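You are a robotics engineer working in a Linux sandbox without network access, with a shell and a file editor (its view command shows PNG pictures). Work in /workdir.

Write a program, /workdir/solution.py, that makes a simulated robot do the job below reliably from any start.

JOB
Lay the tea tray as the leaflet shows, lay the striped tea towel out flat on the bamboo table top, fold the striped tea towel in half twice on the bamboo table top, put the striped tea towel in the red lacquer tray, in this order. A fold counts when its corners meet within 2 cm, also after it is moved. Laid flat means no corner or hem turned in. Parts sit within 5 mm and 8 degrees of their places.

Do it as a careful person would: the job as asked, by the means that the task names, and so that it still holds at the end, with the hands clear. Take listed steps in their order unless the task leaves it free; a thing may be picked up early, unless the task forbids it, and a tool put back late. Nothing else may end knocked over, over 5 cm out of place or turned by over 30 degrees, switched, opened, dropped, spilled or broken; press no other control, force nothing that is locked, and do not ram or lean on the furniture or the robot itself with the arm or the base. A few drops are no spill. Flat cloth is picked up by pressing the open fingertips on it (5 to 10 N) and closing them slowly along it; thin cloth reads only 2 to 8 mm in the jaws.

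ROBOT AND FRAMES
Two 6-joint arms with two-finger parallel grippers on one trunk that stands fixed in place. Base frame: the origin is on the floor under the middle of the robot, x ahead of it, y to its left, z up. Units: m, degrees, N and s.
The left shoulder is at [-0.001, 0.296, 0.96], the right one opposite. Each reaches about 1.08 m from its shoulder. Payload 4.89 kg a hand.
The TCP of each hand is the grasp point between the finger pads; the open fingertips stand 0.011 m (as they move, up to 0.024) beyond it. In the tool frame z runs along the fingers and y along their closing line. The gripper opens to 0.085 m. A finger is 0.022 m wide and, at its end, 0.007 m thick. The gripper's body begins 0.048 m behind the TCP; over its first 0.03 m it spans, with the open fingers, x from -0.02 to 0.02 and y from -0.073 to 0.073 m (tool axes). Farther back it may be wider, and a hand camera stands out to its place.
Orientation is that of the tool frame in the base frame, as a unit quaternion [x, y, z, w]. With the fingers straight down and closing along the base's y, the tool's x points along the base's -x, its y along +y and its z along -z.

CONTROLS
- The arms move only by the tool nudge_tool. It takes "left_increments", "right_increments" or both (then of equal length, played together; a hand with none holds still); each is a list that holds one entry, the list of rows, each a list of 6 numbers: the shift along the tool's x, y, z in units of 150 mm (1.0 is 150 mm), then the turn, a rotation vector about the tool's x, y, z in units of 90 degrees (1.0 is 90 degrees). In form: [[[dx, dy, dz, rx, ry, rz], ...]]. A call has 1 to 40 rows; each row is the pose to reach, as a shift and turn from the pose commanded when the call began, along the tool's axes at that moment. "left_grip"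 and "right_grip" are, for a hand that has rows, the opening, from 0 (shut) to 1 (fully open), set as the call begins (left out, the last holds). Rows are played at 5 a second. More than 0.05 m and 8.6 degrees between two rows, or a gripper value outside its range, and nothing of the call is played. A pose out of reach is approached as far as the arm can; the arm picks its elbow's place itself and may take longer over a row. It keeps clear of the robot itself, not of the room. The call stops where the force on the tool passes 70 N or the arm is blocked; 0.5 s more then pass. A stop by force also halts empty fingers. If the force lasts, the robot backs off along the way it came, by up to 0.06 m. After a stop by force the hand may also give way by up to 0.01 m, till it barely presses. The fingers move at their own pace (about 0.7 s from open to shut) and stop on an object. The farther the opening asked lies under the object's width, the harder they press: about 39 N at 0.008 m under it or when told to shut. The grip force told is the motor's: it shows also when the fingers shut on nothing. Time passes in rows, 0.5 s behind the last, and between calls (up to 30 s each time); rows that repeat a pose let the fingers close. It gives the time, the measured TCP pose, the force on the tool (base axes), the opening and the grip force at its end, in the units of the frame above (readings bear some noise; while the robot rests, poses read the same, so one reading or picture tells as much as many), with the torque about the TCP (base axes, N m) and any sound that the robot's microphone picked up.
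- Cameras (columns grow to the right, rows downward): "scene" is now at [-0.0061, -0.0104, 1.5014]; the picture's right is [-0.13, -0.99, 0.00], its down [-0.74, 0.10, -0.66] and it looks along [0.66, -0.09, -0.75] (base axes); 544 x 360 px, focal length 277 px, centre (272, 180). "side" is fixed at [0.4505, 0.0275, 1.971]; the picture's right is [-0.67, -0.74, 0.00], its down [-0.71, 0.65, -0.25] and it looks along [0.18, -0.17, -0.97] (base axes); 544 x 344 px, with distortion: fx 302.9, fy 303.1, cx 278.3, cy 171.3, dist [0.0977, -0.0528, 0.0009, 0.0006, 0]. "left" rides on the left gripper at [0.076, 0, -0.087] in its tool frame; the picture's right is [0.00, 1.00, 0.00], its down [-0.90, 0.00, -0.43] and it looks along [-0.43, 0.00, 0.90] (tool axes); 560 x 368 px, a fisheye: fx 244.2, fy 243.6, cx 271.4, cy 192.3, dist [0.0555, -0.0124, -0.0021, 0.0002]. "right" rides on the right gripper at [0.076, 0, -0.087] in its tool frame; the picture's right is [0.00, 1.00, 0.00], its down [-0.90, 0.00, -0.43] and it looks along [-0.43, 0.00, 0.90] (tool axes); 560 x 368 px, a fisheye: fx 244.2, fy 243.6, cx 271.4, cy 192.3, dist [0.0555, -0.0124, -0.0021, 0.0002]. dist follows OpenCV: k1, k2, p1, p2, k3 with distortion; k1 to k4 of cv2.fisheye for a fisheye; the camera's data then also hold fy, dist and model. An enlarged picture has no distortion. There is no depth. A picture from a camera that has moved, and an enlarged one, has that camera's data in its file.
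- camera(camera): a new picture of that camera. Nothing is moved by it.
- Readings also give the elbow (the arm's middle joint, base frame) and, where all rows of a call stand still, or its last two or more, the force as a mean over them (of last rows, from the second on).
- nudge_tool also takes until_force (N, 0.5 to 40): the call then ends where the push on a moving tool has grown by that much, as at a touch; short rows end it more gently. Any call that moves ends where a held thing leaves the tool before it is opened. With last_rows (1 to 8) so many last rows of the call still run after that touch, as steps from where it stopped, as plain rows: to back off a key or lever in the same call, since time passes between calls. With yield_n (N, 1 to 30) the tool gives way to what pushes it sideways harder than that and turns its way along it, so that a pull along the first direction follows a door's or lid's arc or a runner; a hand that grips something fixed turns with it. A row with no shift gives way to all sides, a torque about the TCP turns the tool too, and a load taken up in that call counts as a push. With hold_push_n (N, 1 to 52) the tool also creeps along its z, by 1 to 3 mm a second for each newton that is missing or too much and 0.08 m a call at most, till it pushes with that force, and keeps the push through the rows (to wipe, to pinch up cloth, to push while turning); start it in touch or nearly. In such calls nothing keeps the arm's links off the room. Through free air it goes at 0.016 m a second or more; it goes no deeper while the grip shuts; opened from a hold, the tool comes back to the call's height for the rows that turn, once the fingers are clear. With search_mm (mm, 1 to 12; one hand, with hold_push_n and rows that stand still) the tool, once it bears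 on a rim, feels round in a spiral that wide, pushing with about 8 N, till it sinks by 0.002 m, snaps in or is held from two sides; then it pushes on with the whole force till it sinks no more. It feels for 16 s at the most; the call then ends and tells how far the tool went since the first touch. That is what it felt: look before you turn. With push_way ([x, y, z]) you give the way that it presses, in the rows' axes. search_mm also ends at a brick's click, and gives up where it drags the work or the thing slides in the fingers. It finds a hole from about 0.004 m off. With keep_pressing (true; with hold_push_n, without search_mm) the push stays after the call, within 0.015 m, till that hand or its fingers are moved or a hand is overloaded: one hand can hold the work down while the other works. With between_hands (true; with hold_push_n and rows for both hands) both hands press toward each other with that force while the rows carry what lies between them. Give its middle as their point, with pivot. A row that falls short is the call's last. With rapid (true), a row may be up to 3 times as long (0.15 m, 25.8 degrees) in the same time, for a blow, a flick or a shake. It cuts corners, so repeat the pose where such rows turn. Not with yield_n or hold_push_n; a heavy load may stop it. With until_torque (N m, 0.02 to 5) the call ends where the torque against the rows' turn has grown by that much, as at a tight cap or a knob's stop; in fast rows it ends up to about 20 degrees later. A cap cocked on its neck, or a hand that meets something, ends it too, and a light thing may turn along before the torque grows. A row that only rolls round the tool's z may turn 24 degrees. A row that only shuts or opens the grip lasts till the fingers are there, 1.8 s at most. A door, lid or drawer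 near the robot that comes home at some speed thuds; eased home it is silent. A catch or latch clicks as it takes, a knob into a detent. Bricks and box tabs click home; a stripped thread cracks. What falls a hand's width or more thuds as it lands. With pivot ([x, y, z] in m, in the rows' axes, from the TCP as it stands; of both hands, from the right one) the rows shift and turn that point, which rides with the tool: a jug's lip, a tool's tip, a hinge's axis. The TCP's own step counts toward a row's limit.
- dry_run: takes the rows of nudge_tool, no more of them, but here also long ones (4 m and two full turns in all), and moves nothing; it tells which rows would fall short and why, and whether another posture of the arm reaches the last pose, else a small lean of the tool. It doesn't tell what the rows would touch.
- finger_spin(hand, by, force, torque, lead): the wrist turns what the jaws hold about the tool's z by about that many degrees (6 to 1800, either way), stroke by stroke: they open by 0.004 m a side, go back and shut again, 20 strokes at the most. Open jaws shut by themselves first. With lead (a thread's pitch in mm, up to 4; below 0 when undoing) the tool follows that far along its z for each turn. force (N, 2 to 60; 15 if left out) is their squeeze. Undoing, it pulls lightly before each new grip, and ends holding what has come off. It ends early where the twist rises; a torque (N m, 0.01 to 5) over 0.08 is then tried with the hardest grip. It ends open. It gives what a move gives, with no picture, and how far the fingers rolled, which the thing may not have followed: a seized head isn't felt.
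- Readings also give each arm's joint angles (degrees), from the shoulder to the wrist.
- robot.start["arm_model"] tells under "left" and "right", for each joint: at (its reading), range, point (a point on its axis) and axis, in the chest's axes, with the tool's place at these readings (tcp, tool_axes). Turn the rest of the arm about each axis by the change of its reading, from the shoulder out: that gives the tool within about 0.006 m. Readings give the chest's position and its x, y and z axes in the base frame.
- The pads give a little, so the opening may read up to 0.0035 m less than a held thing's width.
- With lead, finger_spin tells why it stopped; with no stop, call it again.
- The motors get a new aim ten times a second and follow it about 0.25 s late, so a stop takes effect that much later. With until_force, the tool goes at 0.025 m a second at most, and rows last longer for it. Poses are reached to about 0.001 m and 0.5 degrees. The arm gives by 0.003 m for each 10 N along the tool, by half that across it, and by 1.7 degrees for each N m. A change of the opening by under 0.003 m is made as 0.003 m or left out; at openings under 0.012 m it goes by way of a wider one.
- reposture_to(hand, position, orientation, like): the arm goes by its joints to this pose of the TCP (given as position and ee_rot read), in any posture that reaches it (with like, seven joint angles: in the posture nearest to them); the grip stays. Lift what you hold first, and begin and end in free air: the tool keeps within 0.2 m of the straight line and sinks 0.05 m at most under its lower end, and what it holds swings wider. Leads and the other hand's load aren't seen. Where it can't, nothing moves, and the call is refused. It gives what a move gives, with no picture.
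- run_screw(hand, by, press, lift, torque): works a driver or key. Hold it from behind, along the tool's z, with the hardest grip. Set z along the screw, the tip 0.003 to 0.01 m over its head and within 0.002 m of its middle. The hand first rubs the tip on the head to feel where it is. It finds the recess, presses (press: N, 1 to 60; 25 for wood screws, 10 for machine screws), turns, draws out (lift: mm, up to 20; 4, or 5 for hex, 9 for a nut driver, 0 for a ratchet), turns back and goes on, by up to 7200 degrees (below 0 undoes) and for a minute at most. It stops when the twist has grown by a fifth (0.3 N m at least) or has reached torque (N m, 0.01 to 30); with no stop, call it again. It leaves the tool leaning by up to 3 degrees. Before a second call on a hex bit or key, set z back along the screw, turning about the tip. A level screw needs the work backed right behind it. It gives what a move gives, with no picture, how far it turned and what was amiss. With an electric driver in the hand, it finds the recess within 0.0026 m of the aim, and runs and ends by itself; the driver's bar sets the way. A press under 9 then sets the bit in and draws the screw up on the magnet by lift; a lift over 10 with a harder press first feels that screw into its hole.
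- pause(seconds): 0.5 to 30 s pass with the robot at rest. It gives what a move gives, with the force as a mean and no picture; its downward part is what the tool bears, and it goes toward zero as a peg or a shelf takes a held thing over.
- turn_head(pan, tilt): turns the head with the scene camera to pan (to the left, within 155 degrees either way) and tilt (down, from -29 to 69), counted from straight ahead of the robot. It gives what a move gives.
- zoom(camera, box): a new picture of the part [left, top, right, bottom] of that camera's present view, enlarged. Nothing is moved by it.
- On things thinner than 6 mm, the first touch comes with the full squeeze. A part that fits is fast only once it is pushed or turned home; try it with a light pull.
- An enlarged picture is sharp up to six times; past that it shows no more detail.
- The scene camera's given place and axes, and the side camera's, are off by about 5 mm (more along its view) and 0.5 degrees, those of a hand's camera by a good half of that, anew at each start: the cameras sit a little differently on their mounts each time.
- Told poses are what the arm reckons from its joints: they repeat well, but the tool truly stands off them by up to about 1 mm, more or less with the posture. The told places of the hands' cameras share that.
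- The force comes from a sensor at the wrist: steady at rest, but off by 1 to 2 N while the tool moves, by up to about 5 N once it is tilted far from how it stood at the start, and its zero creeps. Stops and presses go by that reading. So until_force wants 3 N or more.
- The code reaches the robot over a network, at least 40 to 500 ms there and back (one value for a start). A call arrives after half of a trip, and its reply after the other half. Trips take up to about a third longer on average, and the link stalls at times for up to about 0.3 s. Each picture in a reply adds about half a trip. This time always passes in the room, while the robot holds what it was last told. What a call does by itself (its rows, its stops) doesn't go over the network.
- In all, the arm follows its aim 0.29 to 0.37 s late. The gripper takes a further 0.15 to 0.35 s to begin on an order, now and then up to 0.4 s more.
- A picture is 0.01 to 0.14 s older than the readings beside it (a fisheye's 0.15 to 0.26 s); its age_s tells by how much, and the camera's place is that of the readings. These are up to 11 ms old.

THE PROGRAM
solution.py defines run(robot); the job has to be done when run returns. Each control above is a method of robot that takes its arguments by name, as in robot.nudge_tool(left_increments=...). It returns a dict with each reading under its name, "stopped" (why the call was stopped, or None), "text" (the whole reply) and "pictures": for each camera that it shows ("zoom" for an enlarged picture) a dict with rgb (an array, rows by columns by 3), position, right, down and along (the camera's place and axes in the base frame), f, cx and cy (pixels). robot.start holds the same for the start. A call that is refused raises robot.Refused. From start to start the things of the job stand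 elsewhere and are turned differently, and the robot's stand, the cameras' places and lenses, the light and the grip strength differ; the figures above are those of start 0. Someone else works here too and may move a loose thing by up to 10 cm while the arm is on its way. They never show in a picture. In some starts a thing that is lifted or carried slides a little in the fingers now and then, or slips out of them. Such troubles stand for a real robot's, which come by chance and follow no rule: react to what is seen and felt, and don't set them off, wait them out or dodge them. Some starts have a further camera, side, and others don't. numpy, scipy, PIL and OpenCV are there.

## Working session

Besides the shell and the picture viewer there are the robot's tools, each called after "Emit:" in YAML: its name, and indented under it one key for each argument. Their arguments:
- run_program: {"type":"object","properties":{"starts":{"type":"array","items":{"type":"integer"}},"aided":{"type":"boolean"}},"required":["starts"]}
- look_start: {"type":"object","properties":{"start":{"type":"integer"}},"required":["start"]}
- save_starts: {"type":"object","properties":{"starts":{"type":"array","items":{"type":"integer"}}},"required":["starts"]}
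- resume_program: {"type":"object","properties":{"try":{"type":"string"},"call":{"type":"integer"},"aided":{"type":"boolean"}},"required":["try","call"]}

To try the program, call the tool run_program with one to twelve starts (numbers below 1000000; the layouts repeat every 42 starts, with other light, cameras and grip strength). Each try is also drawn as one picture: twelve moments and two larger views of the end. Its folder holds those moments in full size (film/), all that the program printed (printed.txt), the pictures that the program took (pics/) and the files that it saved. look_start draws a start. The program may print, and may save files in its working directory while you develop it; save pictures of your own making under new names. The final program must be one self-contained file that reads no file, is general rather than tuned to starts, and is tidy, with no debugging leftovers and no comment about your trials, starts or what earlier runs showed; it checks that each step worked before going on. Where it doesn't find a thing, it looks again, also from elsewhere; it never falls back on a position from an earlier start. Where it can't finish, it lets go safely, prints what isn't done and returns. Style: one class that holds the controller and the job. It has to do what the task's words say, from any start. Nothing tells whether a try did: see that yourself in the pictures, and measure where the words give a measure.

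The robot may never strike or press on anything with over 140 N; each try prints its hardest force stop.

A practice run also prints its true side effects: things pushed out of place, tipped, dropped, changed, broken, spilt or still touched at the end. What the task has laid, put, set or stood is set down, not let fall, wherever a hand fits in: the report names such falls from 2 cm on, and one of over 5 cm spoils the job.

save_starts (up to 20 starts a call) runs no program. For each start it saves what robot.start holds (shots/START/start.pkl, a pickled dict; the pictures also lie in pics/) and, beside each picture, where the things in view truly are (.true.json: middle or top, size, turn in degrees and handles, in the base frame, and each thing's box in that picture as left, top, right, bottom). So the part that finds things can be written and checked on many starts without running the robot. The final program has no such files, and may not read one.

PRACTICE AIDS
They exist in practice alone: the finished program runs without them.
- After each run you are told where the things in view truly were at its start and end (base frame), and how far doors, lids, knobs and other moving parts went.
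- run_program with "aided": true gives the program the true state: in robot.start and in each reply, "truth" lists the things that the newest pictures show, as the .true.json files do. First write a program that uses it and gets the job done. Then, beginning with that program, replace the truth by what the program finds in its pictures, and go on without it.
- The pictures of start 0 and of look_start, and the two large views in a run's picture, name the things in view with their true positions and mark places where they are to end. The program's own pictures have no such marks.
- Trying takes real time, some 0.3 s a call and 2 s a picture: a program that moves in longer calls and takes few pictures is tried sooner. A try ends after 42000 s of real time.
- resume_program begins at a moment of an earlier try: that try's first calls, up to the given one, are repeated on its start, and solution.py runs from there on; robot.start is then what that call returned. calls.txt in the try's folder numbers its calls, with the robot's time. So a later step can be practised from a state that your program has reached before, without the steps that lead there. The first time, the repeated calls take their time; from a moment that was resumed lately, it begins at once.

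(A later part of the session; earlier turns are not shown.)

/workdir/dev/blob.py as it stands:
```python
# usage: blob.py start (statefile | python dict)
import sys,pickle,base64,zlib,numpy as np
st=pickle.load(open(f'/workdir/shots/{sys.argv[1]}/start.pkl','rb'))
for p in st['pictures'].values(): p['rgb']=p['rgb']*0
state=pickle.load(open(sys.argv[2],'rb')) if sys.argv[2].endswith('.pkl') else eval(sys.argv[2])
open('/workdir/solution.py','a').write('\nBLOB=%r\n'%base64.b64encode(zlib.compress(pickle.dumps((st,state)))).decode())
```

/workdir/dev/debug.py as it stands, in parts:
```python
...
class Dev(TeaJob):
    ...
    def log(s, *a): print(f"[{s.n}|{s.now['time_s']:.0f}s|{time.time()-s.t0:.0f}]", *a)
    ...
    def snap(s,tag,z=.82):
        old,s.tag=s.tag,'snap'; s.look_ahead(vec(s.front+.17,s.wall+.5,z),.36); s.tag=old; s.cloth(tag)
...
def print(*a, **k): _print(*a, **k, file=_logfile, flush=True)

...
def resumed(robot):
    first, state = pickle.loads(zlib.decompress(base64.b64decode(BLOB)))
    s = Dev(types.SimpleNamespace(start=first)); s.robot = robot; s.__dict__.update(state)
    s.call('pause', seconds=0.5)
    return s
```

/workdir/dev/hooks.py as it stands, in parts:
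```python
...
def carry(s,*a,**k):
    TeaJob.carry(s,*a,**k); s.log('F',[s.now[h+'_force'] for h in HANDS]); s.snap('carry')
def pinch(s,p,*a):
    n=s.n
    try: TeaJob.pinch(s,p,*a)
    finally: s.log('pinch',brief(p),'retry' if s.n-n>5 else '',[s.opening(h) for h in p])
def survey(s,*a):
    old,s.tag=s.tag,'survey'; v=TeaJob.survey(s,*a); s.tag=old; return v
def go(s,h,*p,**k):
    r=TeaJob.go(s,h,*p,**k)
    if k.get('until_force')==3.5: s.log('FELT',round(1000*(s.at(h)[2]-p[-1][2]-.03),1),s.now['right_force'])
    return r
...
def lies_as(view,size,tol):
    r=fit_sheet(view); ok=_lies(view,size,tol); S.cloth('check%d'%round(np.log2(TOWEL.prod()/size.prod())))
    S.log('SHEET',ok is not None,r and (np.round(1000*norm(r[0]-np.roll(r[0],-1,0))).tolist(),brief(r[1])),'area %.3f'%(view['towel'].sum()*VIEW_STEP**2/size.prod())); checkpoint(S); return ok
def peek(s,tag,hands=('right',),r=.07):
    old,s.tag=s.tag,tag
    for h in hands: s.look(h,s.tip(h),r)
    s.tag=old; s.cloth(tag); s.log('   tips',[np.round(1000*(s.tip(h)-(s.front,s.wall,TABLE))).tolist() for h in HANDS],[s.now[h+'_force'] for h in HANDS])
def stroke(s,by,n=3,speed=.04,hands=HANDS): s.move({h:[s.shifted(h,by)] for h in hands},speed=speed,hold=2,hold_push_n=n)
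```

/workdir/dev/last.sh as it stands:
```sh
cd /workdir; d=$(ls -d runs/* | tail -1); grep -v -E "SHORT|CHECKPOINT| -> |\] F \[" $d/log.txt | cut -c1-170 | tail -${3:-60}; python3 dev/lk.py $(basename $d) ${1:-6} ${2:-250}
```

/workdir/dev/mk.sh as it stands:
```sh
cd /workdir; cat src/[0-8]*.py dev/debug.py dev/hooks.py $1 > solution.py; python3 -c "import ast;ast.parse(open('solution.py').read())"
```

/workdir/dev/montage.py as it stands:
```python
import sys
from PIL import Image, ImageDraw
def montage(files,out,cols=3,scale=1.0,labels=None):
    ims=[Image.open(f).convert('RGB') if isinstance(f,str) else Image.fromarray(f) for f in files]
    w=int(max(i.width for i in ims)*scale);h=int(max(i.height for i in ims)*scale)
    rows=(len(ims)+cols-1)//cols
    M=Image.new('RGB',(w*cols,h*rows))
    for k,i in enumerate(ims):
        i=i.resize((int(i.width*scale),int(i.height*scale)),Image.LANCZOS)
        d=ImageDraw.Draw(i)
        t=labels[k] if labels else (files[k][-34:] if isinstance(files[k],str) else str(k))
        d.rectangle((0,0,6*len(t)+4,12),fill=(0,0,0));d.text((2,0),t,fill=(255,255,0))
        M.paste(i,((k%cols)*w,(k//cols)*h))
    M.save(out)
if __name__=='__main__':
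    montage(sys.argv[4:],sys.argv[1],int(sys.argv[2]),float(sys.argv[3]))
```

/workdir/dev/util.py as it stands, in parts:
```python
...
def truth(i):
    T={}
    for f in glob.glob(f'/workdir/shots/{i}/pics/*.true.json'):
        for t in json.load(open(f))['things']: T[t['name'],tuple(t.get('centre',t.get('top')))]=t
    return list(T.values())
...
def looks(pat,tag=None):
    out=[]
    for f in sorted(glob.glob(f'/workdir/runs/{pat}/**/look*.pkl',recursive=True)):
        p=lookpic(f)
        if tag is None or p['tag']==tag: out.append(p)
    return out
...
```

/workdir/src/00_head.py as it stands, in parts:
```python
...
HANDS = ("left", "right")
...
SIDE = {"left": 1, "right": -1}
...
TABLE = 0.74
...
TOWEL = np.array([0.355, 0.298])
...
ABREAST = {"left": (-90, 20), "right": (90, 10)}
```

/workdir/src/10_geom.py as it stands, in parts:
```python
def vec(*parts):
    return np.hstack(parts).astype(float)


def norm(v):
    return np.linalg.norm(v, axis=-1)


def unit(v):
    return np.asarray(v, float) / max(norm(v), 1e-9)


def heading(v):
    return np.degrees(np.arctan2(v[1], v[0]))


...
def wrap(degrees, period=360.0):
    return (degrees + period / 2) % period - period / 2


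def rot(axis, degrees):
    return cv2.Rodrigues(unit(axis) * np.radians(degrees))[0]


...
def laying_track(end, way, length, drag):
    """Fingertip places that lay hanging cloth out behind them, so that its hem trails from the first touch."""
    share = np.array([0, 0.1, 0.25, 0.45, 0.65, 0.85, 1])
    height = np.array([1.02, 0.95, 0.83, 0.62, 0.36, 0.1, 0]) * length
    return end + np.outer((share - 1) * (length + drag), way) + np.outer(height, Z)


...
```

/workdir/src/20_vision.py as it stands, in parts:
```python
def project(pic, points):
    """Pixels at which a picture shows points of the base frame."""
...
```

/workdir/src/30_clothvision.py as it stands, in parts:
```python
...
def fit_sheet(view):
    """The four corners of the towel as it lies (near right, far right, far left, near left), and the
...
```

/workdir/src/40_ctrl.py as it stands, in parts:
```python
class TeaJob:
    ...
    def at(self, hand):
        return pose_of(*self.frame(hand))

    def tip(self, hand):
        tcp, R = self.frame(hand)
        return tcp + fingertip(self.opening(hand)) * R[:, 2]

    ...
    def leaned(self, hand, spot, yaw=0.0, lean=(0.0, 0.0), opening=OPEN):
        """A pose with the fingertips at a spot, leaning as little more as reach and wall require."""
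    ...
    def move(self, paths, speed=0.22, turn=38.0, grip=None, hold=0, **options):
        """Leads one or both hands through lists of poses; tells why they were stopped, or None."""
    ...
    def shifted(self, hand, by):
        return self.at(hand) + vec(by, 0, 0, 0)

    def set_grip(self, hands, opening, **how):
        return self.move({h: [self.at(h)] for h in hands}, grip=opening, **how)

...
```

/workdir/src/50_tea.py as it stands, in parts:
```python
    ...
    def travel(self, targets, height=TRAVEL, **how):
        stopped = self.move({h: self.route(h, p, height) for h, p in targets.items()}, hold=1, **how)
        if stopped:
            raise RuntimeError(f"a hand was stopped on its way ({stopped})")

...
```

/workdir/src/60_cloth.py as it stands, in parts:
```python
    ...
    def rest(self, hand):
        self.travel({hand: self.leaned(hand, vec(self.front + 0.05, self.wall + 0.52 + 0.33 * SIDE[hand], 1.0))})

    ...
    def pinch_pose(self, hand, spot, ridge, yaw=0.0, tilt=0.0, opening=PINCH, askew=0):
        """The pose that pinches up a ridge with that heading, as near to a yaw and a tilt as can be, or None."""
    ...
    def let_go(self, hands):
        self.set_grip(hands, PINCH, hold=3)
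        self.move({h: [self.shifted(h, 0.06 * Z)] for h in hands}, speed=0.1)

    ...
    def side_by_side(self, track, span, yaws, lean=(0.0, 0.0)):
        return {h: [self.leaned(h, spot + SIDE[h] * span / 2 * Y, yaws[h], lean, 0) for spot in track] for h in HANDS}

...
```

```bash
cd /workdir && cat dev/lk.py dev/util.py | head -80; python3 - <<'E'
import json,glob
for f in sorted(glob.glob('shots/*/pics/*scene.true.json'))[:3]:
    for t in json.load(open(f)) if isinstance(json.load(open(f)),list) else json.load(open(f)).get('things',[]):
        if 'towel' in t['name'] or 'red' in t['name']: print(t)
E
ls shots/3 shots/3/pics; tail -5 runs/015_start3/log.txt; nproc
```

```text
# usage: lk.py runpattern cols width [first last] [tag]
exec(open('/workdir/dev/util.py').read())
a=sys.argv; lo,hi=(int(a[4]),int(a[5])) if len(a)>5 else (0,9999)
L=[p for p in looks(a[1]) if lo<=int(p['file'].split('look')[-1][:-4])<=hi and (len(a)<7 or p['tag'] in a[6].split(','))]; w=int(a[3])
im=lambda p:cv2.resize(p['rgb'],(w,w*p['rgb'].shape[0]//p['rgb'].shape[1]),interpolation=cv2.INTER_AREA)
montage([im(p) for p in L],'view/m.jpg',int(a[2]),1,[p['file'].split('start')[-1][:-4].replace('look','')+' '+p['tag'] for p in L])
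import glob, json, pickle, sys
sys.path.insert(0,'/workdir/dev')
from montage import montage
from PIL import Image
for f in sorted(glob.glob('/workdir/src/[0-3]*.py')): exec(compile(open(f).read(),f,'exec'))
np.set_printoptions(precision=4, suppress=True, linewidth=200)
def truth(i):
    T={}
    for f in glob.glob(f'/workdir/shots/{i}/pics/*.true.json'):
        for t in json.load(open(f))['things']: T[t['name'],tuple(t.get('centre',t.get('top')))]=t
    return list(T.values())
def prep(pic):
    pic['tone']=(pic['rgb'].astype(np.float32)+1)/wood_colour(pic['rgb'],pic['mask']); return pic
def startpic(i,h):
    st=pickle.load(open(f'/workdir/shots/{i}/start.pkl','rb')); pic=st['pictures'][h]
    pic['mask']=unhidden(pic,np.array(st[h+'_position'])+finger_blocks(st[h+'_gripper_width'])@Rotation.from_quat(st[h+'_ee_rot']).as_matrix().T) if h!='scene' else np.ones(pic['rgb'].shape[:2],np.uint8)
    return prep(pic)
def filepic(f):
    pic={k:(np.array(v) if isinstance(v,list) else v) for k,v in json.load(open(f.replace('.png','.json'))).items()}
    pic['rgb']=np.array(Image.open(f).convert('RGB')); pic['mask']=np.ones(pic['rgb'].shape[:2],np.uint8)
    return prep(pic)
def disp(tone,seen=None):
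    im=np.clip(tone*np.array([190,150,95]),0,255).astype(np.uint8)
    if seen is not None: im[~seen]=im[~seen]//2+np.array([60,0,60],np.uint8)
    return im
def flip(im): return np.ascontiguousarray(im[::-1,::-1])
def lookpic(f):
    p=pickle.load(open(f,'rb')); im=cv2.imdecode(p.pop('png'),cv2.IMREAD_UNCHANGED); p['rgb']=np.ascontiguousarray(im[...,:3]); p['mask']=np.ascontiguousarray(im[...,3]); p['file']=f
    return prep(p)
def looks(pat,tag=None):
    out=[]
    for f in sorted(glob.glob(f'/workdir/runs/{pat}/**/look*.pkl',recursive=True)):
        p=lookpic(f)
        if tag is None or p['tag']==tag: out.append(p)
    return out
def drawview(pic,view,marks=(),truthc=None):
    tone,seen=sample(pic,view['points']); im=np.ascontiguousarray(disp(tone,seen)); o=view['points'][0,0,:2]
    px=lambda p:tuple(np.round((np.asarray(p)[:2]-o)/VIEW_STEP).astype(int)[::-1].tolist())
    im[view['towel']&~grown(view['towel'],-1)]=(255,255,0)
    tips=find_tips(view)
    for t,d,f in tips: cv2.line(im,px(t),px(t+.026*d),(255,0,0) if f<1 else (0,0,255),1)
    for c in truthc if truthc is not None else []: cv2.circle(im,px(c),3,(255,0,255),1)
    for m in marks: cv2.circle(im,px(m),2,(0,255,0),-1)
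    im=flip(im)
    for t,d,f in tips:
        u=px(t); cv2.putText(im,'%.1f'%f,(im.shape[1]-u[0]+3,im.shape[0]-u[1]),0,.35,(0,0,0),1)
    return im
{'name': 'striped tea towel', 'centre': [0.71, -0.042, 0.76], 'corners': [[0.622, -0.089, 0.766], [0.681, -0.174, 0.741], [0.8, 0.019, 0.741], [0.704, 0.074, 0.747]], 'top_z': 0.798, 'own_corners': [[0.745, 0.074, 0.741], [0.672, -0.015, 0.742], [0.694, -0.168, 0.741], [0.753, 0.017, 0.758]], 'lies_open': 0.23, 'box': [224, 156, 291, 189]}
{'name': 'towel tray', 'top': [0.635, 0.181, 0.744], 'size': [0.207, 0.237], 'yaw': -89.0}
{'name': 'red lacquer tray', 'centre': [0.635, 0.181, 0.749], 'size': [0.215, 0.245, 0.018], 'yaw': -89.0, 'tilt': 0, 'foot_top_z': [0.74, 0.758], 'box': [158, 166, 226, 230]}
{'name': 'striped tea towel', 'centre': [0.709, -0.121, 0.761], 'corners': [[0.651, -0.183, 0.772], [0.74, -0.242, 0.753], [0.816, -0.028, 0.752], [0.644, -0.032, 0.75]], 'top_z': 0.815, 'own_corners': [[0.694, -0.012, 0.741], [0.674, -0.132, 0.741], [0.745, -0.236, 0.741], [0.816, -0.028, 0.752]], 'lies_open': 0.24, 'box': [231, 135, 283, 169]}
{'name': 'towel tray', 'top': [0.742, 0.211, 0.744], 'size': [0.207, 0.237], 'yaw': -95.0}
{'name': 'red lacquer tray', 'centre': [0.742, 0.211, 0.749], 'size': [0.215, 0.245, 0.018], 'yaw': -95.0, 'tilt': 0, 'foot_top_z': [0.74, 0.758], 'box': [144, 138, 202, 190]}
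{'name': 'striped tea towel', 'centre': [0.736, -0.092, 0.759], 'corners': [[0.651, -0.126, 0.747], [0.712, -0.218, 0.745], [0.859, -0.026, 0.741], [0.7, 0.015, 0.749]], 'top_z': 0.81, 'own_corners': [[0.753, 0.025, 0.741], [0.695, -0.088, 0.741], [0.733, -0.199, 0.741], [0.859, -0.026, 0.741]], 'lies_open': 0.26, 'box': [246, 146, 301, 181]}
{'name': 'towel tray', 'top': [0.689, 0.199, 0.744], 'size': [0.207, 0.237], 'yaw': -96.0}
{'name': 'red lacquer tray', 'centre': [0.689, 0.199, 0.749], 'size': [0.215, 0.245, 0.018], 'yaw': -96.0, 'tilt': 0, 'foot_top_z': [0.74, 0.758], 'box': [173, 159, 233, 205]}
shots/3:
pics
start.pkl

shots/3/pics:
000_left.json
000_left.png
000_left.true.json
000_right.json
000_right.png
000_right.true.json
000_scene.json
000_scene.png
000_scene.true.json
000_side.json
000_side.png
000_side.true.json
[164|381s|181] TOWEL up [[373, 614, 3], [33, 595, 8], [43, 321, 1], [373, 321, 1]] 0.92 0.769 [0.0, 0.0]
[164|381s|181]    tips [[69.0, 593.0, 38.0], [70.0, 333.0, 40.0]] [[-0.2, -1.0, -0.2], [-0.3, -0.2, -0.5]]
[167|389s|197] TOWEL check0 [[373, 614, 3], [33, 595, 8], [43, 321, 1], [373, 321, 1]] 0.92 0.769 [0.0, 0.0853]
[167|389s|197] SHEET False ([316.0, 296.0, 350.0, 297.0], 0.0131) area 0.940
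[167|389s|197] CHECKPOINT 167 
2
```

```bash
cd /workdir
cat >> dev/hooks.py <<'E'
def meet(s,tag):
    c=np.array(s.truth['striped tea towel'][0]['own_corners']); d=norm(c[:,None]-c)[np.triu_indices(4,1)]
    s.log('MEET',tag,np.round(1000*d).astype(int).tolist())
E
cat > dev/e11.py <<'E'
def lay_down(s,hands,end,way,length,drag,brush=35):
    middle=np.mean([s.tip(h) for h in hands],axis=0)
    turn=wrap(heading(way)+90-s.at('left')[3],180)
    track=laying_track(end,way,length,drag)
    track=[vec(middle[:2],track[0,2]),(vec(middle[:2],track[0,2])+track[0])/2+0.03*Z,track[0]+0.02*Z,*track]
    leans=brush*np.array([0,0,0,0,.1,.25,.45,.65,.85,1])
    R,paths=rot(Z,turn),{}
    for hand in hands:
        held,offset=s.at(hand),(s.tip(hand)-middle)*(1,1,0)
        offset=R@(offset-0.0005*unit(offset))
        paths[hand]=[s.leaned(hand,spot+offset,held[3]+turn,R[:2,:2]@held[4:]-l*way[:2],0) for spot,l in zip(track,leans)]
    s.carry({h:p[:3] for h,p in paths.items()},speed=.12,hold=4)
    s.carry({h:p[3:] for h,p in paths.items()},speed=.12); peek(s,'laid',hands)
    s.move({h:[s.shifted(h,.007*Z)] for h in hands},grip=.022,hold=4,speed=.01)
    s.move({h:[s.shifted(h,.03*Z+.03*way)] for h in hands},speed=.06); peek(s,'off',hands,.1)
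def fold(s,ends,grips,way,length,spine,opening=.042):
    ridge=unit(ends['left']-ends['right'])
    s.pinch({h:s.pinch_pose(h,ends[h]-0.02*SIDE[h]*ridge,heading(ridge),*grips[h],opening) for h in HANDS},opening); peek(s,'pinched',HANDS)
    lay_down(s,HANDS,vec(spine,TABLE+.006)-opening/2*way,way,length-opening/2,.04)
def run(robot):
    global S
    s=S=resumed(robot)
    try:
        yaws={'left':-90,'right':90}; span=s.tip('left')[1]-s.tip('right')[1]
        track=[*laying_track(vec(s.front+.07,s.lane,TABLE+.02),-X,.30,.04),vec(s.front-.008,s.lane,TABLE+.018)]
        s.move(s.side_by_side(track,span,yaws),speed=.15,hold=1); peek(s,'edge',HANDS)
        s.set_grip(HANDS,.05,hold=5); peek(s,'open',HANDS)
        s.move({h:[s.shifted(h,.06*Z)] for h in HANDS},speed=.1); s.snap('hang')
        P={h:s.leaned(h,vec(s.front+.25,s.lane+.11*SIDE[h],TABLE+.003),-60*SIDE[h],opening=0) for h in HANDS}
        s.travel({h:p+vec(.02*Z,0,0,0) for h,p in P.items()},TABLE+.08,grip=0)
        s.move({h:[p] for h,p in P.items()},speed=.05); s.set_grip(HANDS,None,hold=3,hold_push_n=3)
        stroke(s,.08*X,speed=.05); s.move({h:[s.shifted(h,.05*Z)] for h in HANDS},speed=.1)
        v=s.survey(); lies_as(v,TOWEL,.012); c=fit_sheet(v)[0]
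        fold(s,{'left':c[[0,3]].mean(0),'right':c[[1,2]].mean(0)},{'left':(0,20),'right':(0,0)},-Y,TOWEL[1]/2,vec(s.front+.195,s.lane-.03))
        v=s.survey(); lies_as(v,TOWEL/(1,2),.012); c=fit_sheet(v)[0]; meet(s,'f1')
        fold(s,{'left':c[[2,3]].mean(0),'right':c[[0,1]].mean(0)},ABREAST,-X,TOWEL[0]/2,vec(s.front+.04,s.lane+.04))
        v=s.survey(); lies_as(v,TOWEL/2,.012); meet(s,'f2')
    except Exception: print(traceback.format_exc())
E
sh dev/mk.sh dev/e11.py; python3 dev/blob.py 3 runs/013_start3/state139.pkl
```

```text
(no output)
```

Emit:
resume_program:
  try: "013_start3"
  call: 149
  aided: true

```text
start 3: the program ran to its end; ended at 460 s after 55 calls; force stops 0; side effects: none; picture: runs/016_start3/film.png
truly, at the start (base frame, m): clay teapot middle [0.504, -0.56, 0.767], turned -89.0 degrees; teapot lid middle [0.438, -0.346, 0.754], turned 131.0 degrees; small tea cup middle [0.512, -0.445, 0.756], turned 67.0 degrees; small tea cup middle [0.432, -0.44, 0.756], turned -9.0 degrees; small tea cup middle [0.501, -0.226, 0.756], turned 33.0 degrees; striped tea towel middle [0.705, -0.121, 0.763], its own corners [[0.72, -0.003, 0.741], [0.67, -0.123, 0.741], [0.677, -0.247, 0.741], [0.837, -0.104, 0.741]], 26% lying open; towel tray top [0.545, 0.129, 0.744], turned -88.0 degrees; red lacquer tray middle [0.545, 0.129, 0.749], turned -88.0 degrees
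truly, at the end (base frame, m): clay teapot middle [0.685, -0.545, 0.785], turned -90.0 degrees; teapot lid middle [0.684, -0.545, 0.82], turned 131.0 degrees; small tea cup middle [0.71, -0.437, 0.774], turned 66.0 degrees; small tea cup middle [0.65, -0.467, 0.774], turned -11.0 degrees; small tea cup middle [0.652, -0.406, 0.774], turned 32.0 degrees; striped tea towel middle [0.521, -0.138, 0.745], its own corners [[0.609, -0.064, 0.749], [0.583, -0.083, 0.741], [0.608, -0.073, 0.743], [0.612, -0.074, 0.745]], 26% lying open; bamboo table top top [0.734, -0.17, 0.74], turned -90.0 degrees; towel tray top [0.545, 0.129, 0.744], turned -88.0 degrees; red lacquer tray middle [0.545, 0.129, 0.749], turned -88.0 degrees
```

```bash
cd /workdir; sh dev/last.sh 6 260
```

```text
[143|355s|87] TOWEL edge [[302, 617, 3], [-11, 600, 18], [-13, 316, 6], [305, 325, 1]] 0.89 0.773 [0.0027, 0.0027]
[143|355s|87]    tips [[-8.0, 593.0, 18.0], [-7.0, 333.0, 18.0]] [[0.2, -1.0, -0.4], [0.1, -0.3, 0.1]]
[146|359s|121] TOWEL open [[300, 617, 3], [-16, 599, -36], [-11, 317, -46], [304, 325, 1]] 0.89 0.747 [0.0504, 0.05]
[146|359s|121]    tips [[-8.0, 593.0, 21.0], [-7.0, 333.0, 21.0]] [[0.1, -0.7, -0.6], [0.1, -0.6, 0.3]]
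[148|362s|127] TOWEL hang [[300, 617, 3], [-16, 599, -36], [-11, 317, -46], [304, 325, 1]] 0.89 0.747 [0.0504, 0.05]
[156|380s|224] TOWEL check0 [[377, 618, 3], [35, 597, 8], [28, 314, 4], [383, 326, 1]] 0.99 0.748 [0.0, 0.0853]
[156|380s|224] SHEET False ([356.0, 292.0, 355.0, 297.0], 0.0101) area 0.999
[160|396s|333] pinch {'left': [0.4238, -0.1778, 0.7673, 1.7009, 19.9912, 0.5936], 'right': [0.7391, -0.1684, 0.7649, 1.7009, 0.0, 0.0]}  [0.0024, 0.0027]
[162|396s|343] TOWEL pinched [[378, 602, 4], [35, 573, 8], [29, 328, 4], [385, 343, 1]] 0.89 0.757 [0.0024, 0.0027]
[162|396s|343]    tips [[52.0, 461.0, 4.0], [357.0, 471.0, 0.0]] [[-0.5, -0.1, 7.3], [1.5, 0.7, 6.9]]
[164|401s|386] TOWEL carry [[369, 627, 20], [29, 635, 36], [16, 611, 23], [366, 619, 20]] 0.1 0.91 [0.002, 0.0027]
[166|405s|419] TOWEL carry [[370, 587, 5], [27, 573, 11], [12, 582, 1], [369, 584, 3]] 0.5 0.765 [0.002, 0.0027]
[168|405s|430] TOWEL laid [[370, 587, 5], [27, 573, 11], [12, 582, 1], [369, 584, 3]] 0.5 0.765 [0.002, 0.0027]
[168|405s|430]    tips [[43.0, 452.0, 14.0], [347.0, 454.0, 10.0]] [[0.4, -1.8, 0.3], [0.3, 2.1, -0.5]]
[172|411s|466] TOWEL off [[370, 587, 5], [27, 573, 11], [12, 581, 1], [369, 584, 3]] 0.51 0.751 [0.022, 0.0216]
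[172|411s|466]    tips [[43.0, 423.0, 51.0], [347.0, 424.0, 47.0]] [[1.4, -2.4, -0.9], [0.6, 2.3, -1.4]]
[175|416s|474] TOWEL check1 [[370, 587, 5], [27, 573, 11], [12, 581, 1], [369, 584, 3]] 0.51 0.751 [0.022, 0.0853]
[175|416s|474] SHEET True ([357.0, 147.0, 359.0, 149.0], 0.005) area 1.018
[175|416s|474] MEET f1 [343, 358, 4, 20, 342, 357]
[179|434s|589] pinch {'left': [0.572, -0.0705, 0.7673, -90.4418, -0.1542, -19.9994], 'right': [0.5712, -0.1742, 0.7665, 89.5582, 0.0771, 9.9997]}  [0.006, 0.0024]
[181|434s|598] TOWEL pinched [[354, 581, 5], [43, 570, 11], [28, 579, 1], [354, 580, 3]] 0.47 0.76 [0.006, 0.0024]
[181|434s|598]    tips [[189.0, 556.0, 5.0], [189.0, 470.0, 2.0]] [[-0.4, -2.1, 8.6], [-0.3, -0.2, 6.8]]
[183|439s|651] TOWEL carry [[276, 569, 22], [236, 552, 35], [243, 562, 18], [257, 560, 16]] 0.07 0.943 [0.004, 0.0024]
[185|443s|692] TOWEL carry [[225, 575, 8], [200, 556, 1], [224, 566, 3], [229, 565, 5]] 0.26 0.767 [0.0036, 0.0024]
[187|443s|703] TOWEL laid [[226, 575, 8], [200, 556, 1], [224, 566, 3], [229, 565, 5]] 0.26 0.767 [0.0036, 0.0024]
[187|443s|703]    tips [[62.0, 543.0, 13.0], [62.0, 459.0, 11.0]] [[-0.7, -1.5, -0.2], [0.9, 0.6, 0.2]]
[191|449s|741] TOWEL off [[226, 575, 9], [200, 556, 1], [225, 566, 3], [229, 565, 5]] 0.26 0.758 [0.0216, 0.0216]
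[191|449s|741]    tips [[32.0, 544.0, 50.0], [32.0, 460.0, 48.0]] [[-0.7, -0.4, -1.7], [0.9, 0.6, 0.2]]
[194|459s|756] TOWEL check2 [[226, 575, 9], [200, 556, 1], [225, 566, 3], [229, 565, 5]] 0.26 0.758 [0.0216, 0.0853]
[194|459s|756] SHEET True ([183.0, 154.0, 181.0, 147.0], 0.0041) area 1.053
[194|459s|756] MEET f2 [33, 11, 11, 27, 31, 5]
```

View /workdir/view/m.jpg

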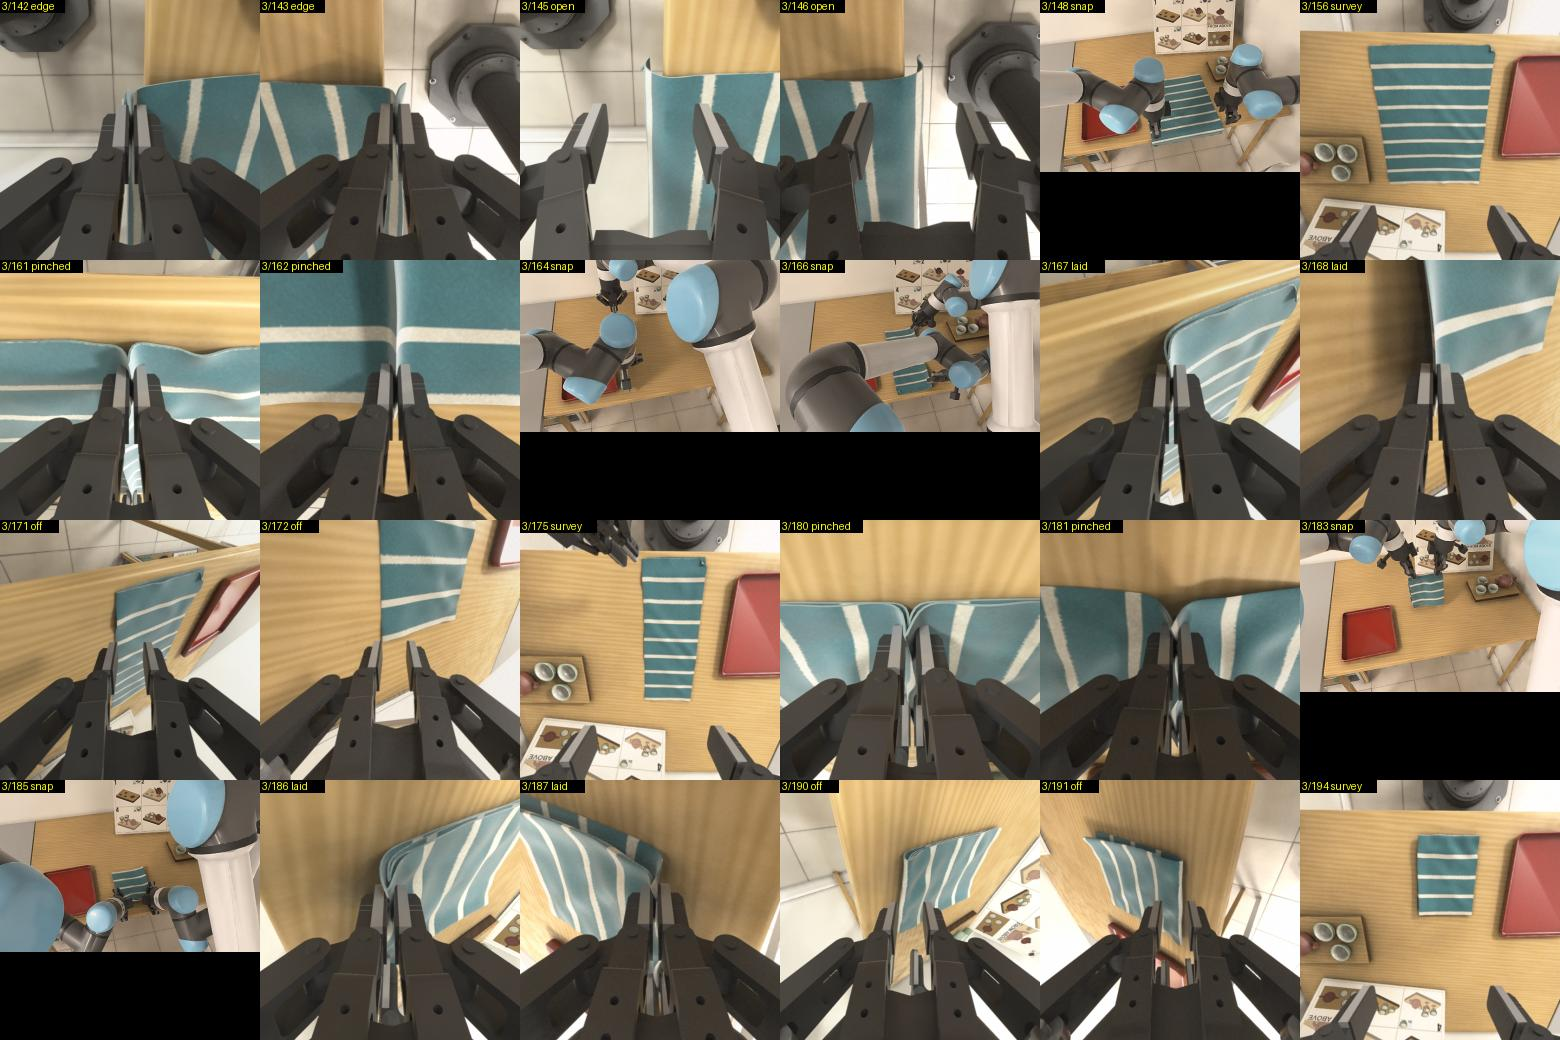

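```bash
cd /workdir
grep -E "TOWEL|pinch " runs/013_start3/log.txt | cut -c1-200 | head -30; tail -3 runs/016_start3/calls.txt | cut -c1-150; cat dev/lk2.py
python3 - <<'E'
exec(open('/workdir/dev/util.py').read())
ims=[];lab=[]
for p in looks('013_start3')+looks('016_start3')+looks('015_start3'):
    t=p['truth'].get('striped tea towel')
    n=int(p['file'].split('look')[-1][:-4])
    if not t or n<95 or ('013' in p['file'] and n>152): continue
    c=np.array(t[0]['own_corners'][1]); uv=project(p,c); r=int(p['f']*.045/norm(c-p['position']))
    H,W=p['rgb'].shape[:2]
    if not(0<uv[0]<W and 0<uv[1]<H) or not p['mask'][int(uv[1]),int(uv[0])] or r<28: continue
    im=cv2.getRectSubPix(p['rgb'],(2*r,2*r),(float(uv[0]),float(uv[1]))); im=cv2.resize(im,(260,260),interpolation=cv2.INTER_CUBIC); cv2.circle(im,(130,130),3,(255,0,255),1)
    ims.append(im); lab.append(p['file'].split('runs/')[1][:3]+'/%d '%n+p['tag'])
print(len(ims)); montage(ims[:24],'view/m.jpg',6,1,lab[:24])
E
```

```text
[109|238s|501] TOWEL check0 [[337, 636, 1], [287, 516, 1], [294, 392, 1], [454, 535, 1]] 0.26 0.815 [0.0853, 0.0853]
[113|255s|645] pinch {'left': [0.6968, -0.0306, 0.7665, -125.2562, -5.7723, -8.1658], 'right': [0.6865, -0.214, 0.7665, 70.215, 3.3849, 9.4097]}  [0.004, 0.0027]
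[115|258s|686] TOWEL carry [[250, 636, 313], [180, 544, 86], [239, 413, 323], [257, 606, 85]] 0.16 1.063 [0.0036, 0.0027]
[117|266s|774] TOWEL carry [[254, 745, 312], [232, 529, 149], [241, 307, 325], [259, 579, 104]] 0.16 1.065 [0.0036, 0.0027]
[119|270s|827] TOWEL carry [[27, 742, 40], [136, 528, 1], [12, 309, 53], [205, 576, 1]] 0.42 0.794 [0.0036, 0.0027]
[128|293s|1042] pinch {'right': [0.559, -0.0689, 0.7649, -38.1719, 0.0, -0.0]}  [0.0027]
[130|297s|1086] TOWEL carry [[135, 583, 384], [141, 552, 150], [75, 366, 58], [113, 348, 359]] 0.13 1.135 [0.0036, 0.0027]
[132|301s|1119] TOWEL carry [[136, 599, 379], [128, 595, 148], [85, 373, 61], [102, 327, 355]] 0.09 1.133 [0.0036, 0.0027]
[134|308s|1179] TOWEL carry [[370, 598, 24], [127, 636, 11], [24, 371, 3], [332, 330, 1]] 0.74 0.786 [0.0036, 0.0027]
[139|321s|1217] TOWEL check0 [[381, 595, 4], [127, 636, 11], [24, 371, 3], [335, 330, 1]] 0.77 0.784 [0.0416, 0.0853]
[143|338s|1321] pinch {'left': [0.5231, -0.016, 0.7649, -102.9381, -0.0, -0.0], 'right': [0.4368, -0.2554, 0.7649, 78.1825, 0.0, 0.0]}  [0.0027, 0.0027]
[145|342s|1372] TOWEL carry [[228, 614, 45], [247, 589, 356], [245, 324, 345], [240, 322, 48]] 0.11 1.114 [0.0027, 0.0027]
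[147|345s|1409] TOWEL carry [[258, 612, 48], [248, 601, 359], [245, 314, 348], [248, 323, 48]] 0.05 1.115 [0.0027, 0.0027]
[149|348s|1448] TOWEL carry [[426, 617, 38], [411, 598, 346], [406, 315, 334], [421, 327, 33]] 0.07 1.102 [0.0027, 0.0027]
[151|353s|1505] TOWEL carry [[381, 617, 5], [68, 598, 1], [80, 318, 1], [384, 324, 1]] 0.91 0.759 [0.0027, 0.0027]
[158|369s|1598] TOWEL check0 [[375, 613, 5], [64, 602, 1], [72, 317, 1], [373, 321, 1]] 0.91 0.749 [0.046, 0.0853]
[162|386s|1717] pinch {'left': [0.4602, -0.0398, 0.7649, -94.0025, -0.0, -0.0], 'right': [0.4538, -0.3045, 0.7649, 90.3602, -0.0, 0.0]}  [0.0036, 0.0024]
[164|389s|1758] TOWEL carry [[254, 612, 74], [236, 592, 326], [242, 317, 318], [225, 321, 78]] 0.09 1.112 [0.0024, 0.0024]
[166|392s|1783] TOWEL carry [[261, 612, 79], [241, 598, 329], [247, 313, 317], [242, 321, 79]] 0.07 1.114 [0.0024, 0.0024]
[168|396s|1816] TOWEL carry [[434, 617, 70], [399, 594, 319], [412, 316, 302], [421, 325, 63]] 0.09 1.102 [0.0024, 0.0024]
[170|400s|1869] TOWEL carry [[351, 614, 4], [95, 591, 1], [109, 312, 1], [355, 319, 1]] 0.82 0.761 [0.0024, 0.0024]
[177|416s|1947] TOWEL check0 [[333, 625, 4], [84, 595, 1], [110, 313, 1], [350, 332, 1]] 0.83 0.75 [0.046, 0.0853]
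[181|432s|2090] pinch {'left': [0.4503, -0.0438, 0.7649, -86.7004, 0.0, -0.0], 'right': [0.4609, -0.3093, 0.7649, 93.8471, -0.0, 0.0]}  [0.0048, 0.006]
[183|436s|2140] TOWEL carry [[258, 616, 108], [243, 585, 349], [251, 320, 341], [261, 322, 107]] 0.14 1.112 [0.0032, 0.0044]
[185|439s|2168] TOWEL carry [[267, 612, 111], [245, 595, 353], [253, 311, 344], [252, 320, 109]] 0.1 1.116 [0.0032, 0.0044]
[187|443s|2207] TOWEL carry [[453, 613, 103], [408, 592, 339], [414, 313, 330], [426, 323, 95]] 0.13 1.105 [0.0032, 0.0044]
[189|448s|2265] TOWEL carry [[322, 609, 7], [72, 586, 1], [85, 313, 1], [268, 321, 1]] 0.73 0.762 [0.0032, 0.0044]
[196|464s|2360] TOWEL check0 [[316, 599, 6], [67, 589, 1], [71, 310, 1], [247, 315, 2]] 0.76 0.759 [0.046, 0.0853]
[200|479s|2473] pinch {'left': [0.4249, -0.1784, 0.7673, -1.7601, 19.9906, -0.6143], 'right': [0.6578, -0.1855, 0.7649, -1.7601, 0.0, -0.0]}  [0.0052, 0.002]
[202|484s|2530] TOWEL carry [[337, 643, 27], [104, 620, 38], [117, 622, 27], [317, 633, 22]] 0.12 0.916 [0.0044, 0.002]
202 454.3 s nudge_tool
203 458.9 s nudge_tool
204 459.1 s zoom
# usage: lk2.py cols width run:lo-hi ...
exec(open('/workdir/dev/util.py').read())
a=sys.argv; w=int(a[2]); L=[]
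for spec in a[3:]:
    r,g=spec.split(':'); lo,hi=map(int,(g.split('-')*2)[:2])
    L+=[lookpic(f) for f in sorted(glob.glob(f'/workdir/runs/{r.replace("_","_start")}/look*.pkl')) if lo<=int(f.split('look')[-1][:-4])<=hi]
im=lambda p:cv2.resize(p['rgb'],(w,w*p['rgb'].shape[0]//p['rgb'].shape[1]),interpolation=cv2.INTER_AREA)
montage([im(p) for p in L],'view/m.jpg',int(a[1]),1,[p['file'].split('start')[-1][:-4].replace('look','')+' '+p['tag'] for p in L])
18
```

View /workdir/view/m.jpg

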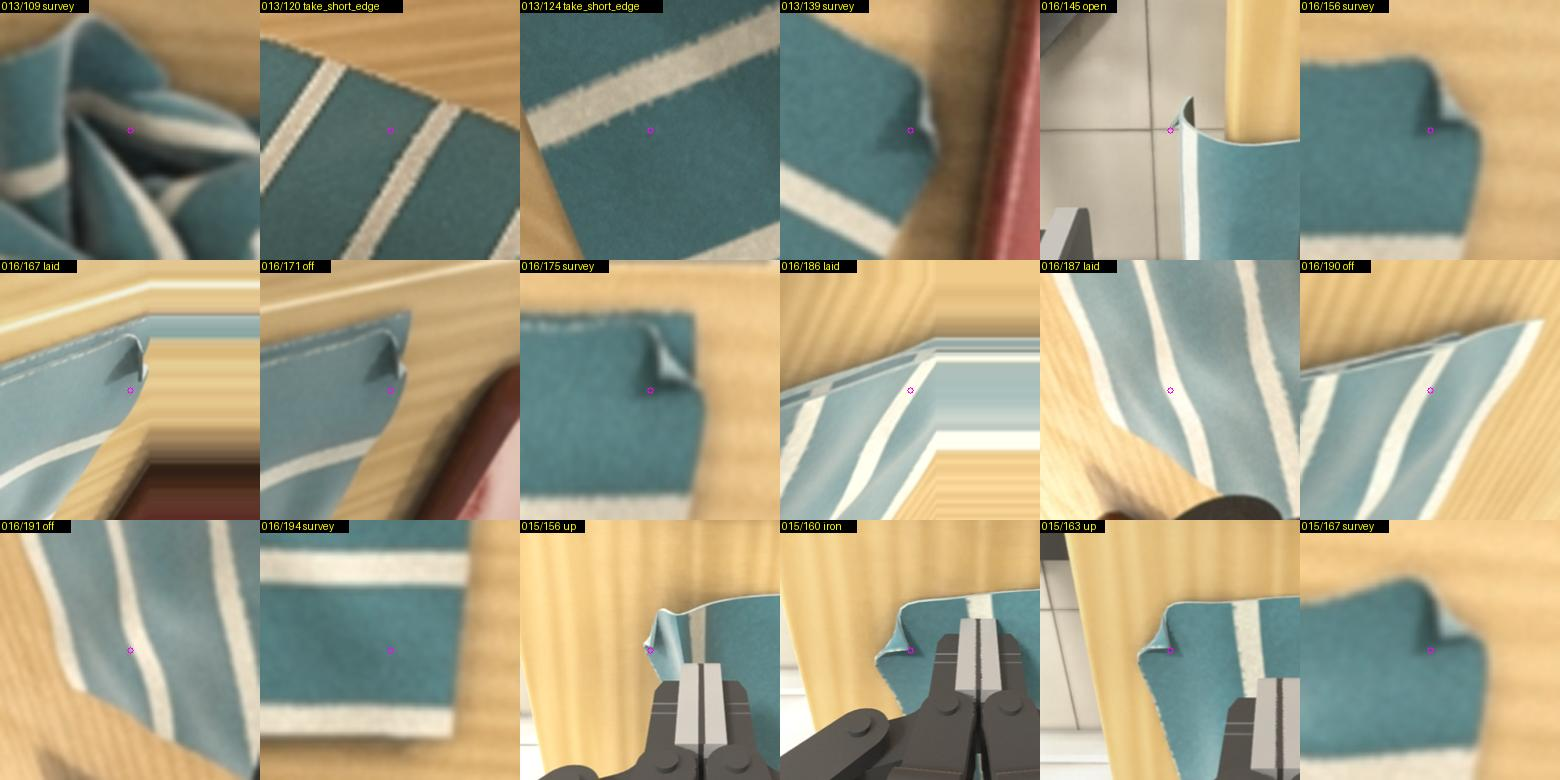

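```bash
cd /workdir && cat > dev/e12.py <<'E'
def press(s,P,n=3,**k):
    s.travel({h:p+vec(.02*Z,0,0,0) for h,p in P.items()},TABLE+.07,grip=0)
    s.move({h:[p] for h,p in P.items()},speed=.05); s.set_grip(P,None,hold=3,hold_push_n=n,**k)
def run(robot):
    global S
    s=S=resumed(robot)
    try:
        yaws={'left':-90,'right':90}; span=s.tip('left')[1]-s.tip('right')[1]
        track=[*laying_track(vec(s.front+.07,s.lane,TABLE+.02),-X,.30,.04),vec(s.front-.008,s.lane,TABLE+.018)]
        s.move(s.side_by_side(track,span,yaws),speed=.15,hold=1)
        s.set_grip(HANDS,.05,hold=3)
        press(s,{h:s.leaned(h,vec(s.front+.25,s.lane+.11*SIDE[h],TABLE+.003),-60*SIDE[h],opening=0) for h in HANDS})
        stroke(s,.08*X,speed=.05)
        s.set_grip(['right'],None,hold=3,hold_push_n=10,keep_pressing=True)
        c=vec(s.front+.02,s.wall+.612); out=unit(c-s.tip('right')[:2]); s.log('out',out)
        press(s,{'left':s.leaned('left',vec(c-.045*out,TABLE+.003),-50,opening=0)},2); peek(s,'on',['left'])
        for i in range(3):
            stroke(s,vec(.015*out,0),2,.03,['left']); peek(s,'s',['left'])
        s.move({h:[s.shifted(h,.05*Z)] for h in HANDS},speed=.1); peek(s,'up',['left'])
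        v=s.survey(); lies_as(v,TOWEL,.012)
    except Exception: print(traceback.format_exc())
E
sh dev/mk.sh dev/e12.py; python3 dev/blob.py 3 runs/013_start3/state139.pkl
```

```text
(no output)
```

Emit:
resume_program:
  try: "013_start3"
  call: 149
  aided: true

```text
start 3: the program ran to its end; ended at 392 s after 23 calls; force stops 0; side effects: none; picture: runs/017_start3/film.png
truly, at the start (base frame, m): clay teapot middle [0.504, -0.56, 0.767], turned -89.0 degrees; teapot lid middle [0.438, -0.346, 0.754], turned 131.0 degrees; small tea cup middle [0.512, -0.445, 0.756], turned 67.0 degrees; small tea cup middle [0.432, -0.44, 0.756], turned -9.0 degrees; small tea cup middle [0.501, -0.226, 0.756], turned 33.0 degrees; striped tea towel middle [0.705, -0.121, 0.763], its own corners [[0.72, -0.003, 0.741], [0.67, -0.123, 0.741], [0.677, -0.247, 0.741], [0.837, -0.104, 0.741]], 26% lying open; towel tray top [0.545, 0.129, 0.744], turned -88.0 degrees; red lacquer tray middle [0.545, 0.129, 0.749], turned -88.0 degrees
truly, at the end (base frame, m): clay teapot middle [0.685, -0.545, 0.785], turned -90.0 degrees; teapot lid middle [0.684, -0.545, 0.82], turned 131.0 degrees; small tea cup middle [0.71, -0.437, 0.774], turned 66.0 degrees; small tea cup middle [0.65, -0.467, 0.774], turned -11.0 degrees; small tea cup middle [0.652, -0.406, 0.774], turned 32.0 degrees; striped tea towel middle [0.544, -0.138, 0.741], its own corners [[0.705, 0.009, 0.744], [0.375, -0.004, 0.744], [0.38, -0.28, 0.744], [0.728, -0.281, 0.741]], 93% lying open; bamboo table top top [0.734, -0.17, 0.74], turned -90.0 degrees; towel tray top [0.545, 0.129, 0.744], turned -88.0 degrees; red lacquer tray middle [0.545, 0.129, 0.749], turned -88.0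 degrees
```

```bash
cd /workdir; sh dev/last.sh 6 260
```

```text
[147|369s|149] out [-0.7669  0.6418]
[151|375s|209] TOWEL on [[377, 617, 3], [35, 596, 8], [28, 314, 4], [383, 325, 1]] 0.99 0.748 [0.0, 0.0]
[151|375s|209]    tips [[54.0, 583.0, 1.0], [330.0, 353.0, -0.0]] [[0.0, -0.9, 2.1], [-2.1, -0.9, 9.5]]
[153|377s|236] TOWEL s [[368, 622, 4], [27, 603, 9], [28, 321, 4], [383, 326, 1]] 1.0 0.749 [0.0, 0.0]
[153|377s|236]    tips [[43.0, 593.0, 1.0], [330.0, 353.0, -0.0]] [[1.3, -2.2, 1.9], [-2.5, -1.0, 9.4]]
[155|380s|263] TOWEL s [[355, 622, 4], [18, 610, 9], [29, 331, 4], [381, 327, 1]] 0.95 0.749 [0.0, 0.0]
[155|380s|263]    tips [[31.0, 603.0, 1.0], [330.0, 353.0, -0.0]] [[1.0, -1.8, 1.9], [-2.2, -1.1, 9.8]]
[157|382s|293] TOWEL s [[347, 621, 4], [8, 617, 9], [31, 337, 4], [379, 328, 1]] 0.92 0.751 [0.0, 0.0]
[157|382s|293]    tips [[20.0, 612.0, 1.0], [330.0, 353.0, -0.0]] [[1.8, -2.7, 2.5], [-2.5, -1.0, 9.9]]
[159|384s|311] TOWEL up [[322, 648, 4], [-8, 635, 4], [-3, 359, 4], [345, 358, 1]] 0.93 0.748 [0.0, 0.0]
[159|384s|311]    tips [[20.0, 612.0, 50.0], [329.0, 352.0, 46.0]] [[-0.2, -1.2, -0.7], [-0.3, -0.3, -0.2]]
[162|391s|327] TOWEL check0 [[322, 648, 4], [-8, 635, 4], [-3, 359, 4], [345, 358, 1]] 0.93 0.748 [0.0, 0.0853]
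[162|391s|327] SHEET False ([348.0, 291.0, 334.0, 288.0], 0.0086) area 0.939
```

View /workdir/view/m.jpg

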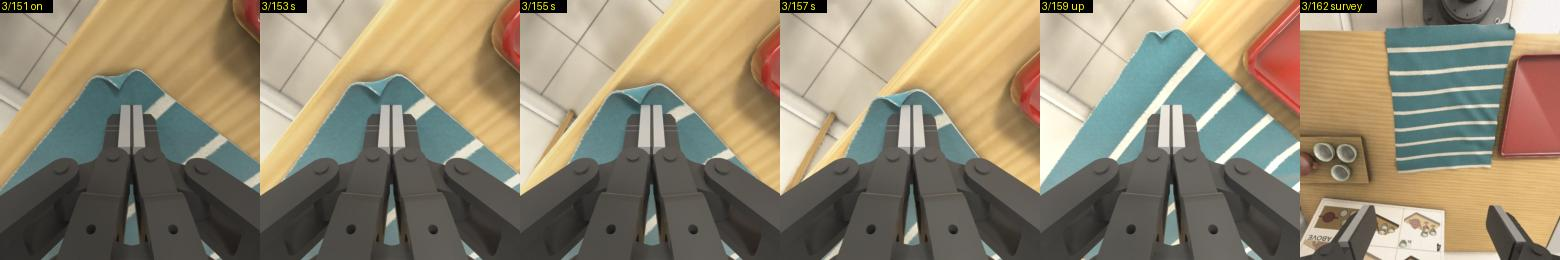

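```bash
cd /workdir && python3 - <<'E'
s=open('dev/e12.py').read()
i=s.index("        s.set_grip(['right'],None,hold=3,hold_push_n=10"); j=s.index("        v=s.survey()")
s=s[:i]+'''        s.move({h:[s.shifted(h,.05*Z)] for h in HANDS},speed=.1)
        c=vec(s.front+.02,s.wall+.612); out=unit(vec(-1,1))
        press(s,{'left':s.leaned('left',vec(c-.04*out,TABLE+.003),-45,opening=0)},3); peek(s,'on',['left'])
        s.go('left',s.shifted('left',.0025*Z),hold=2); p=s.at('left')
        for i in (.014,.024,.036):
            s.go('left',p+vec(i*out,0,0,0,0),speed=.03,hold=1); peek(s,'s',['left'])
        s.set_grip(['left'],None,hold=8,hold_push_n=6); peek(s,'press',['left'])
        s.go('left',s.shifted('left',.01*Z),s.shifted('left',vec(-.03*out,.02)),speed=.06); peek(s,'up',['left'])
'''+s[j:]
open('dev/e12.py','w').write(s)
i=s.index("        track=["); j=s.index("        v=s.survey()")
s=s[:i]+'''        track=laying_track(vec(s.front+.33,s.lane,TABLE+.02),X,.30,.02)
        s.move(s.side_by_side([track[0]+.04*Z],span,yaws),speed=.15,hold=3)
        s.move(s.side_by_side(track,span,yaws),speed=.15,hold=1); s.let_go(HANDS); s.rest('right'); s.snap('laid')
        c=np.array(s.truth['striped tea towel'][0]['own_corners'][1][:2]); out=unit(vec(-1,1))
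        p=s.leaned('left',vec(c-.02*out,TABLE+.02),-45,opening=0); s.travel({'left':p},TABLE+.07,grip=0); peek(s,'over',['left'])
        press(s,{'left':s.leaned('left',vec(c+.006*out,TABLE+.006),-45,opening=0)},3); peek(s,'on',['left'])
        for i in range(3):
            stroke(s,vec(-.008*out,0),3,.02,['left']); peek(s,'s',['left'])
        s.go('left',s.shifted('left',.01*Z),s.shifted('left',vec(-.02*out,.03)),speed=.06); peek(s,'up',['left'])
'''+s[j:]
open('dev/e13.py','w').write(s)
E
sh dev/mk.sh dev/e12.py; python3 dev/blob.py 3 runs/013_start3/state139.pkl
```

```text
(no output)
```

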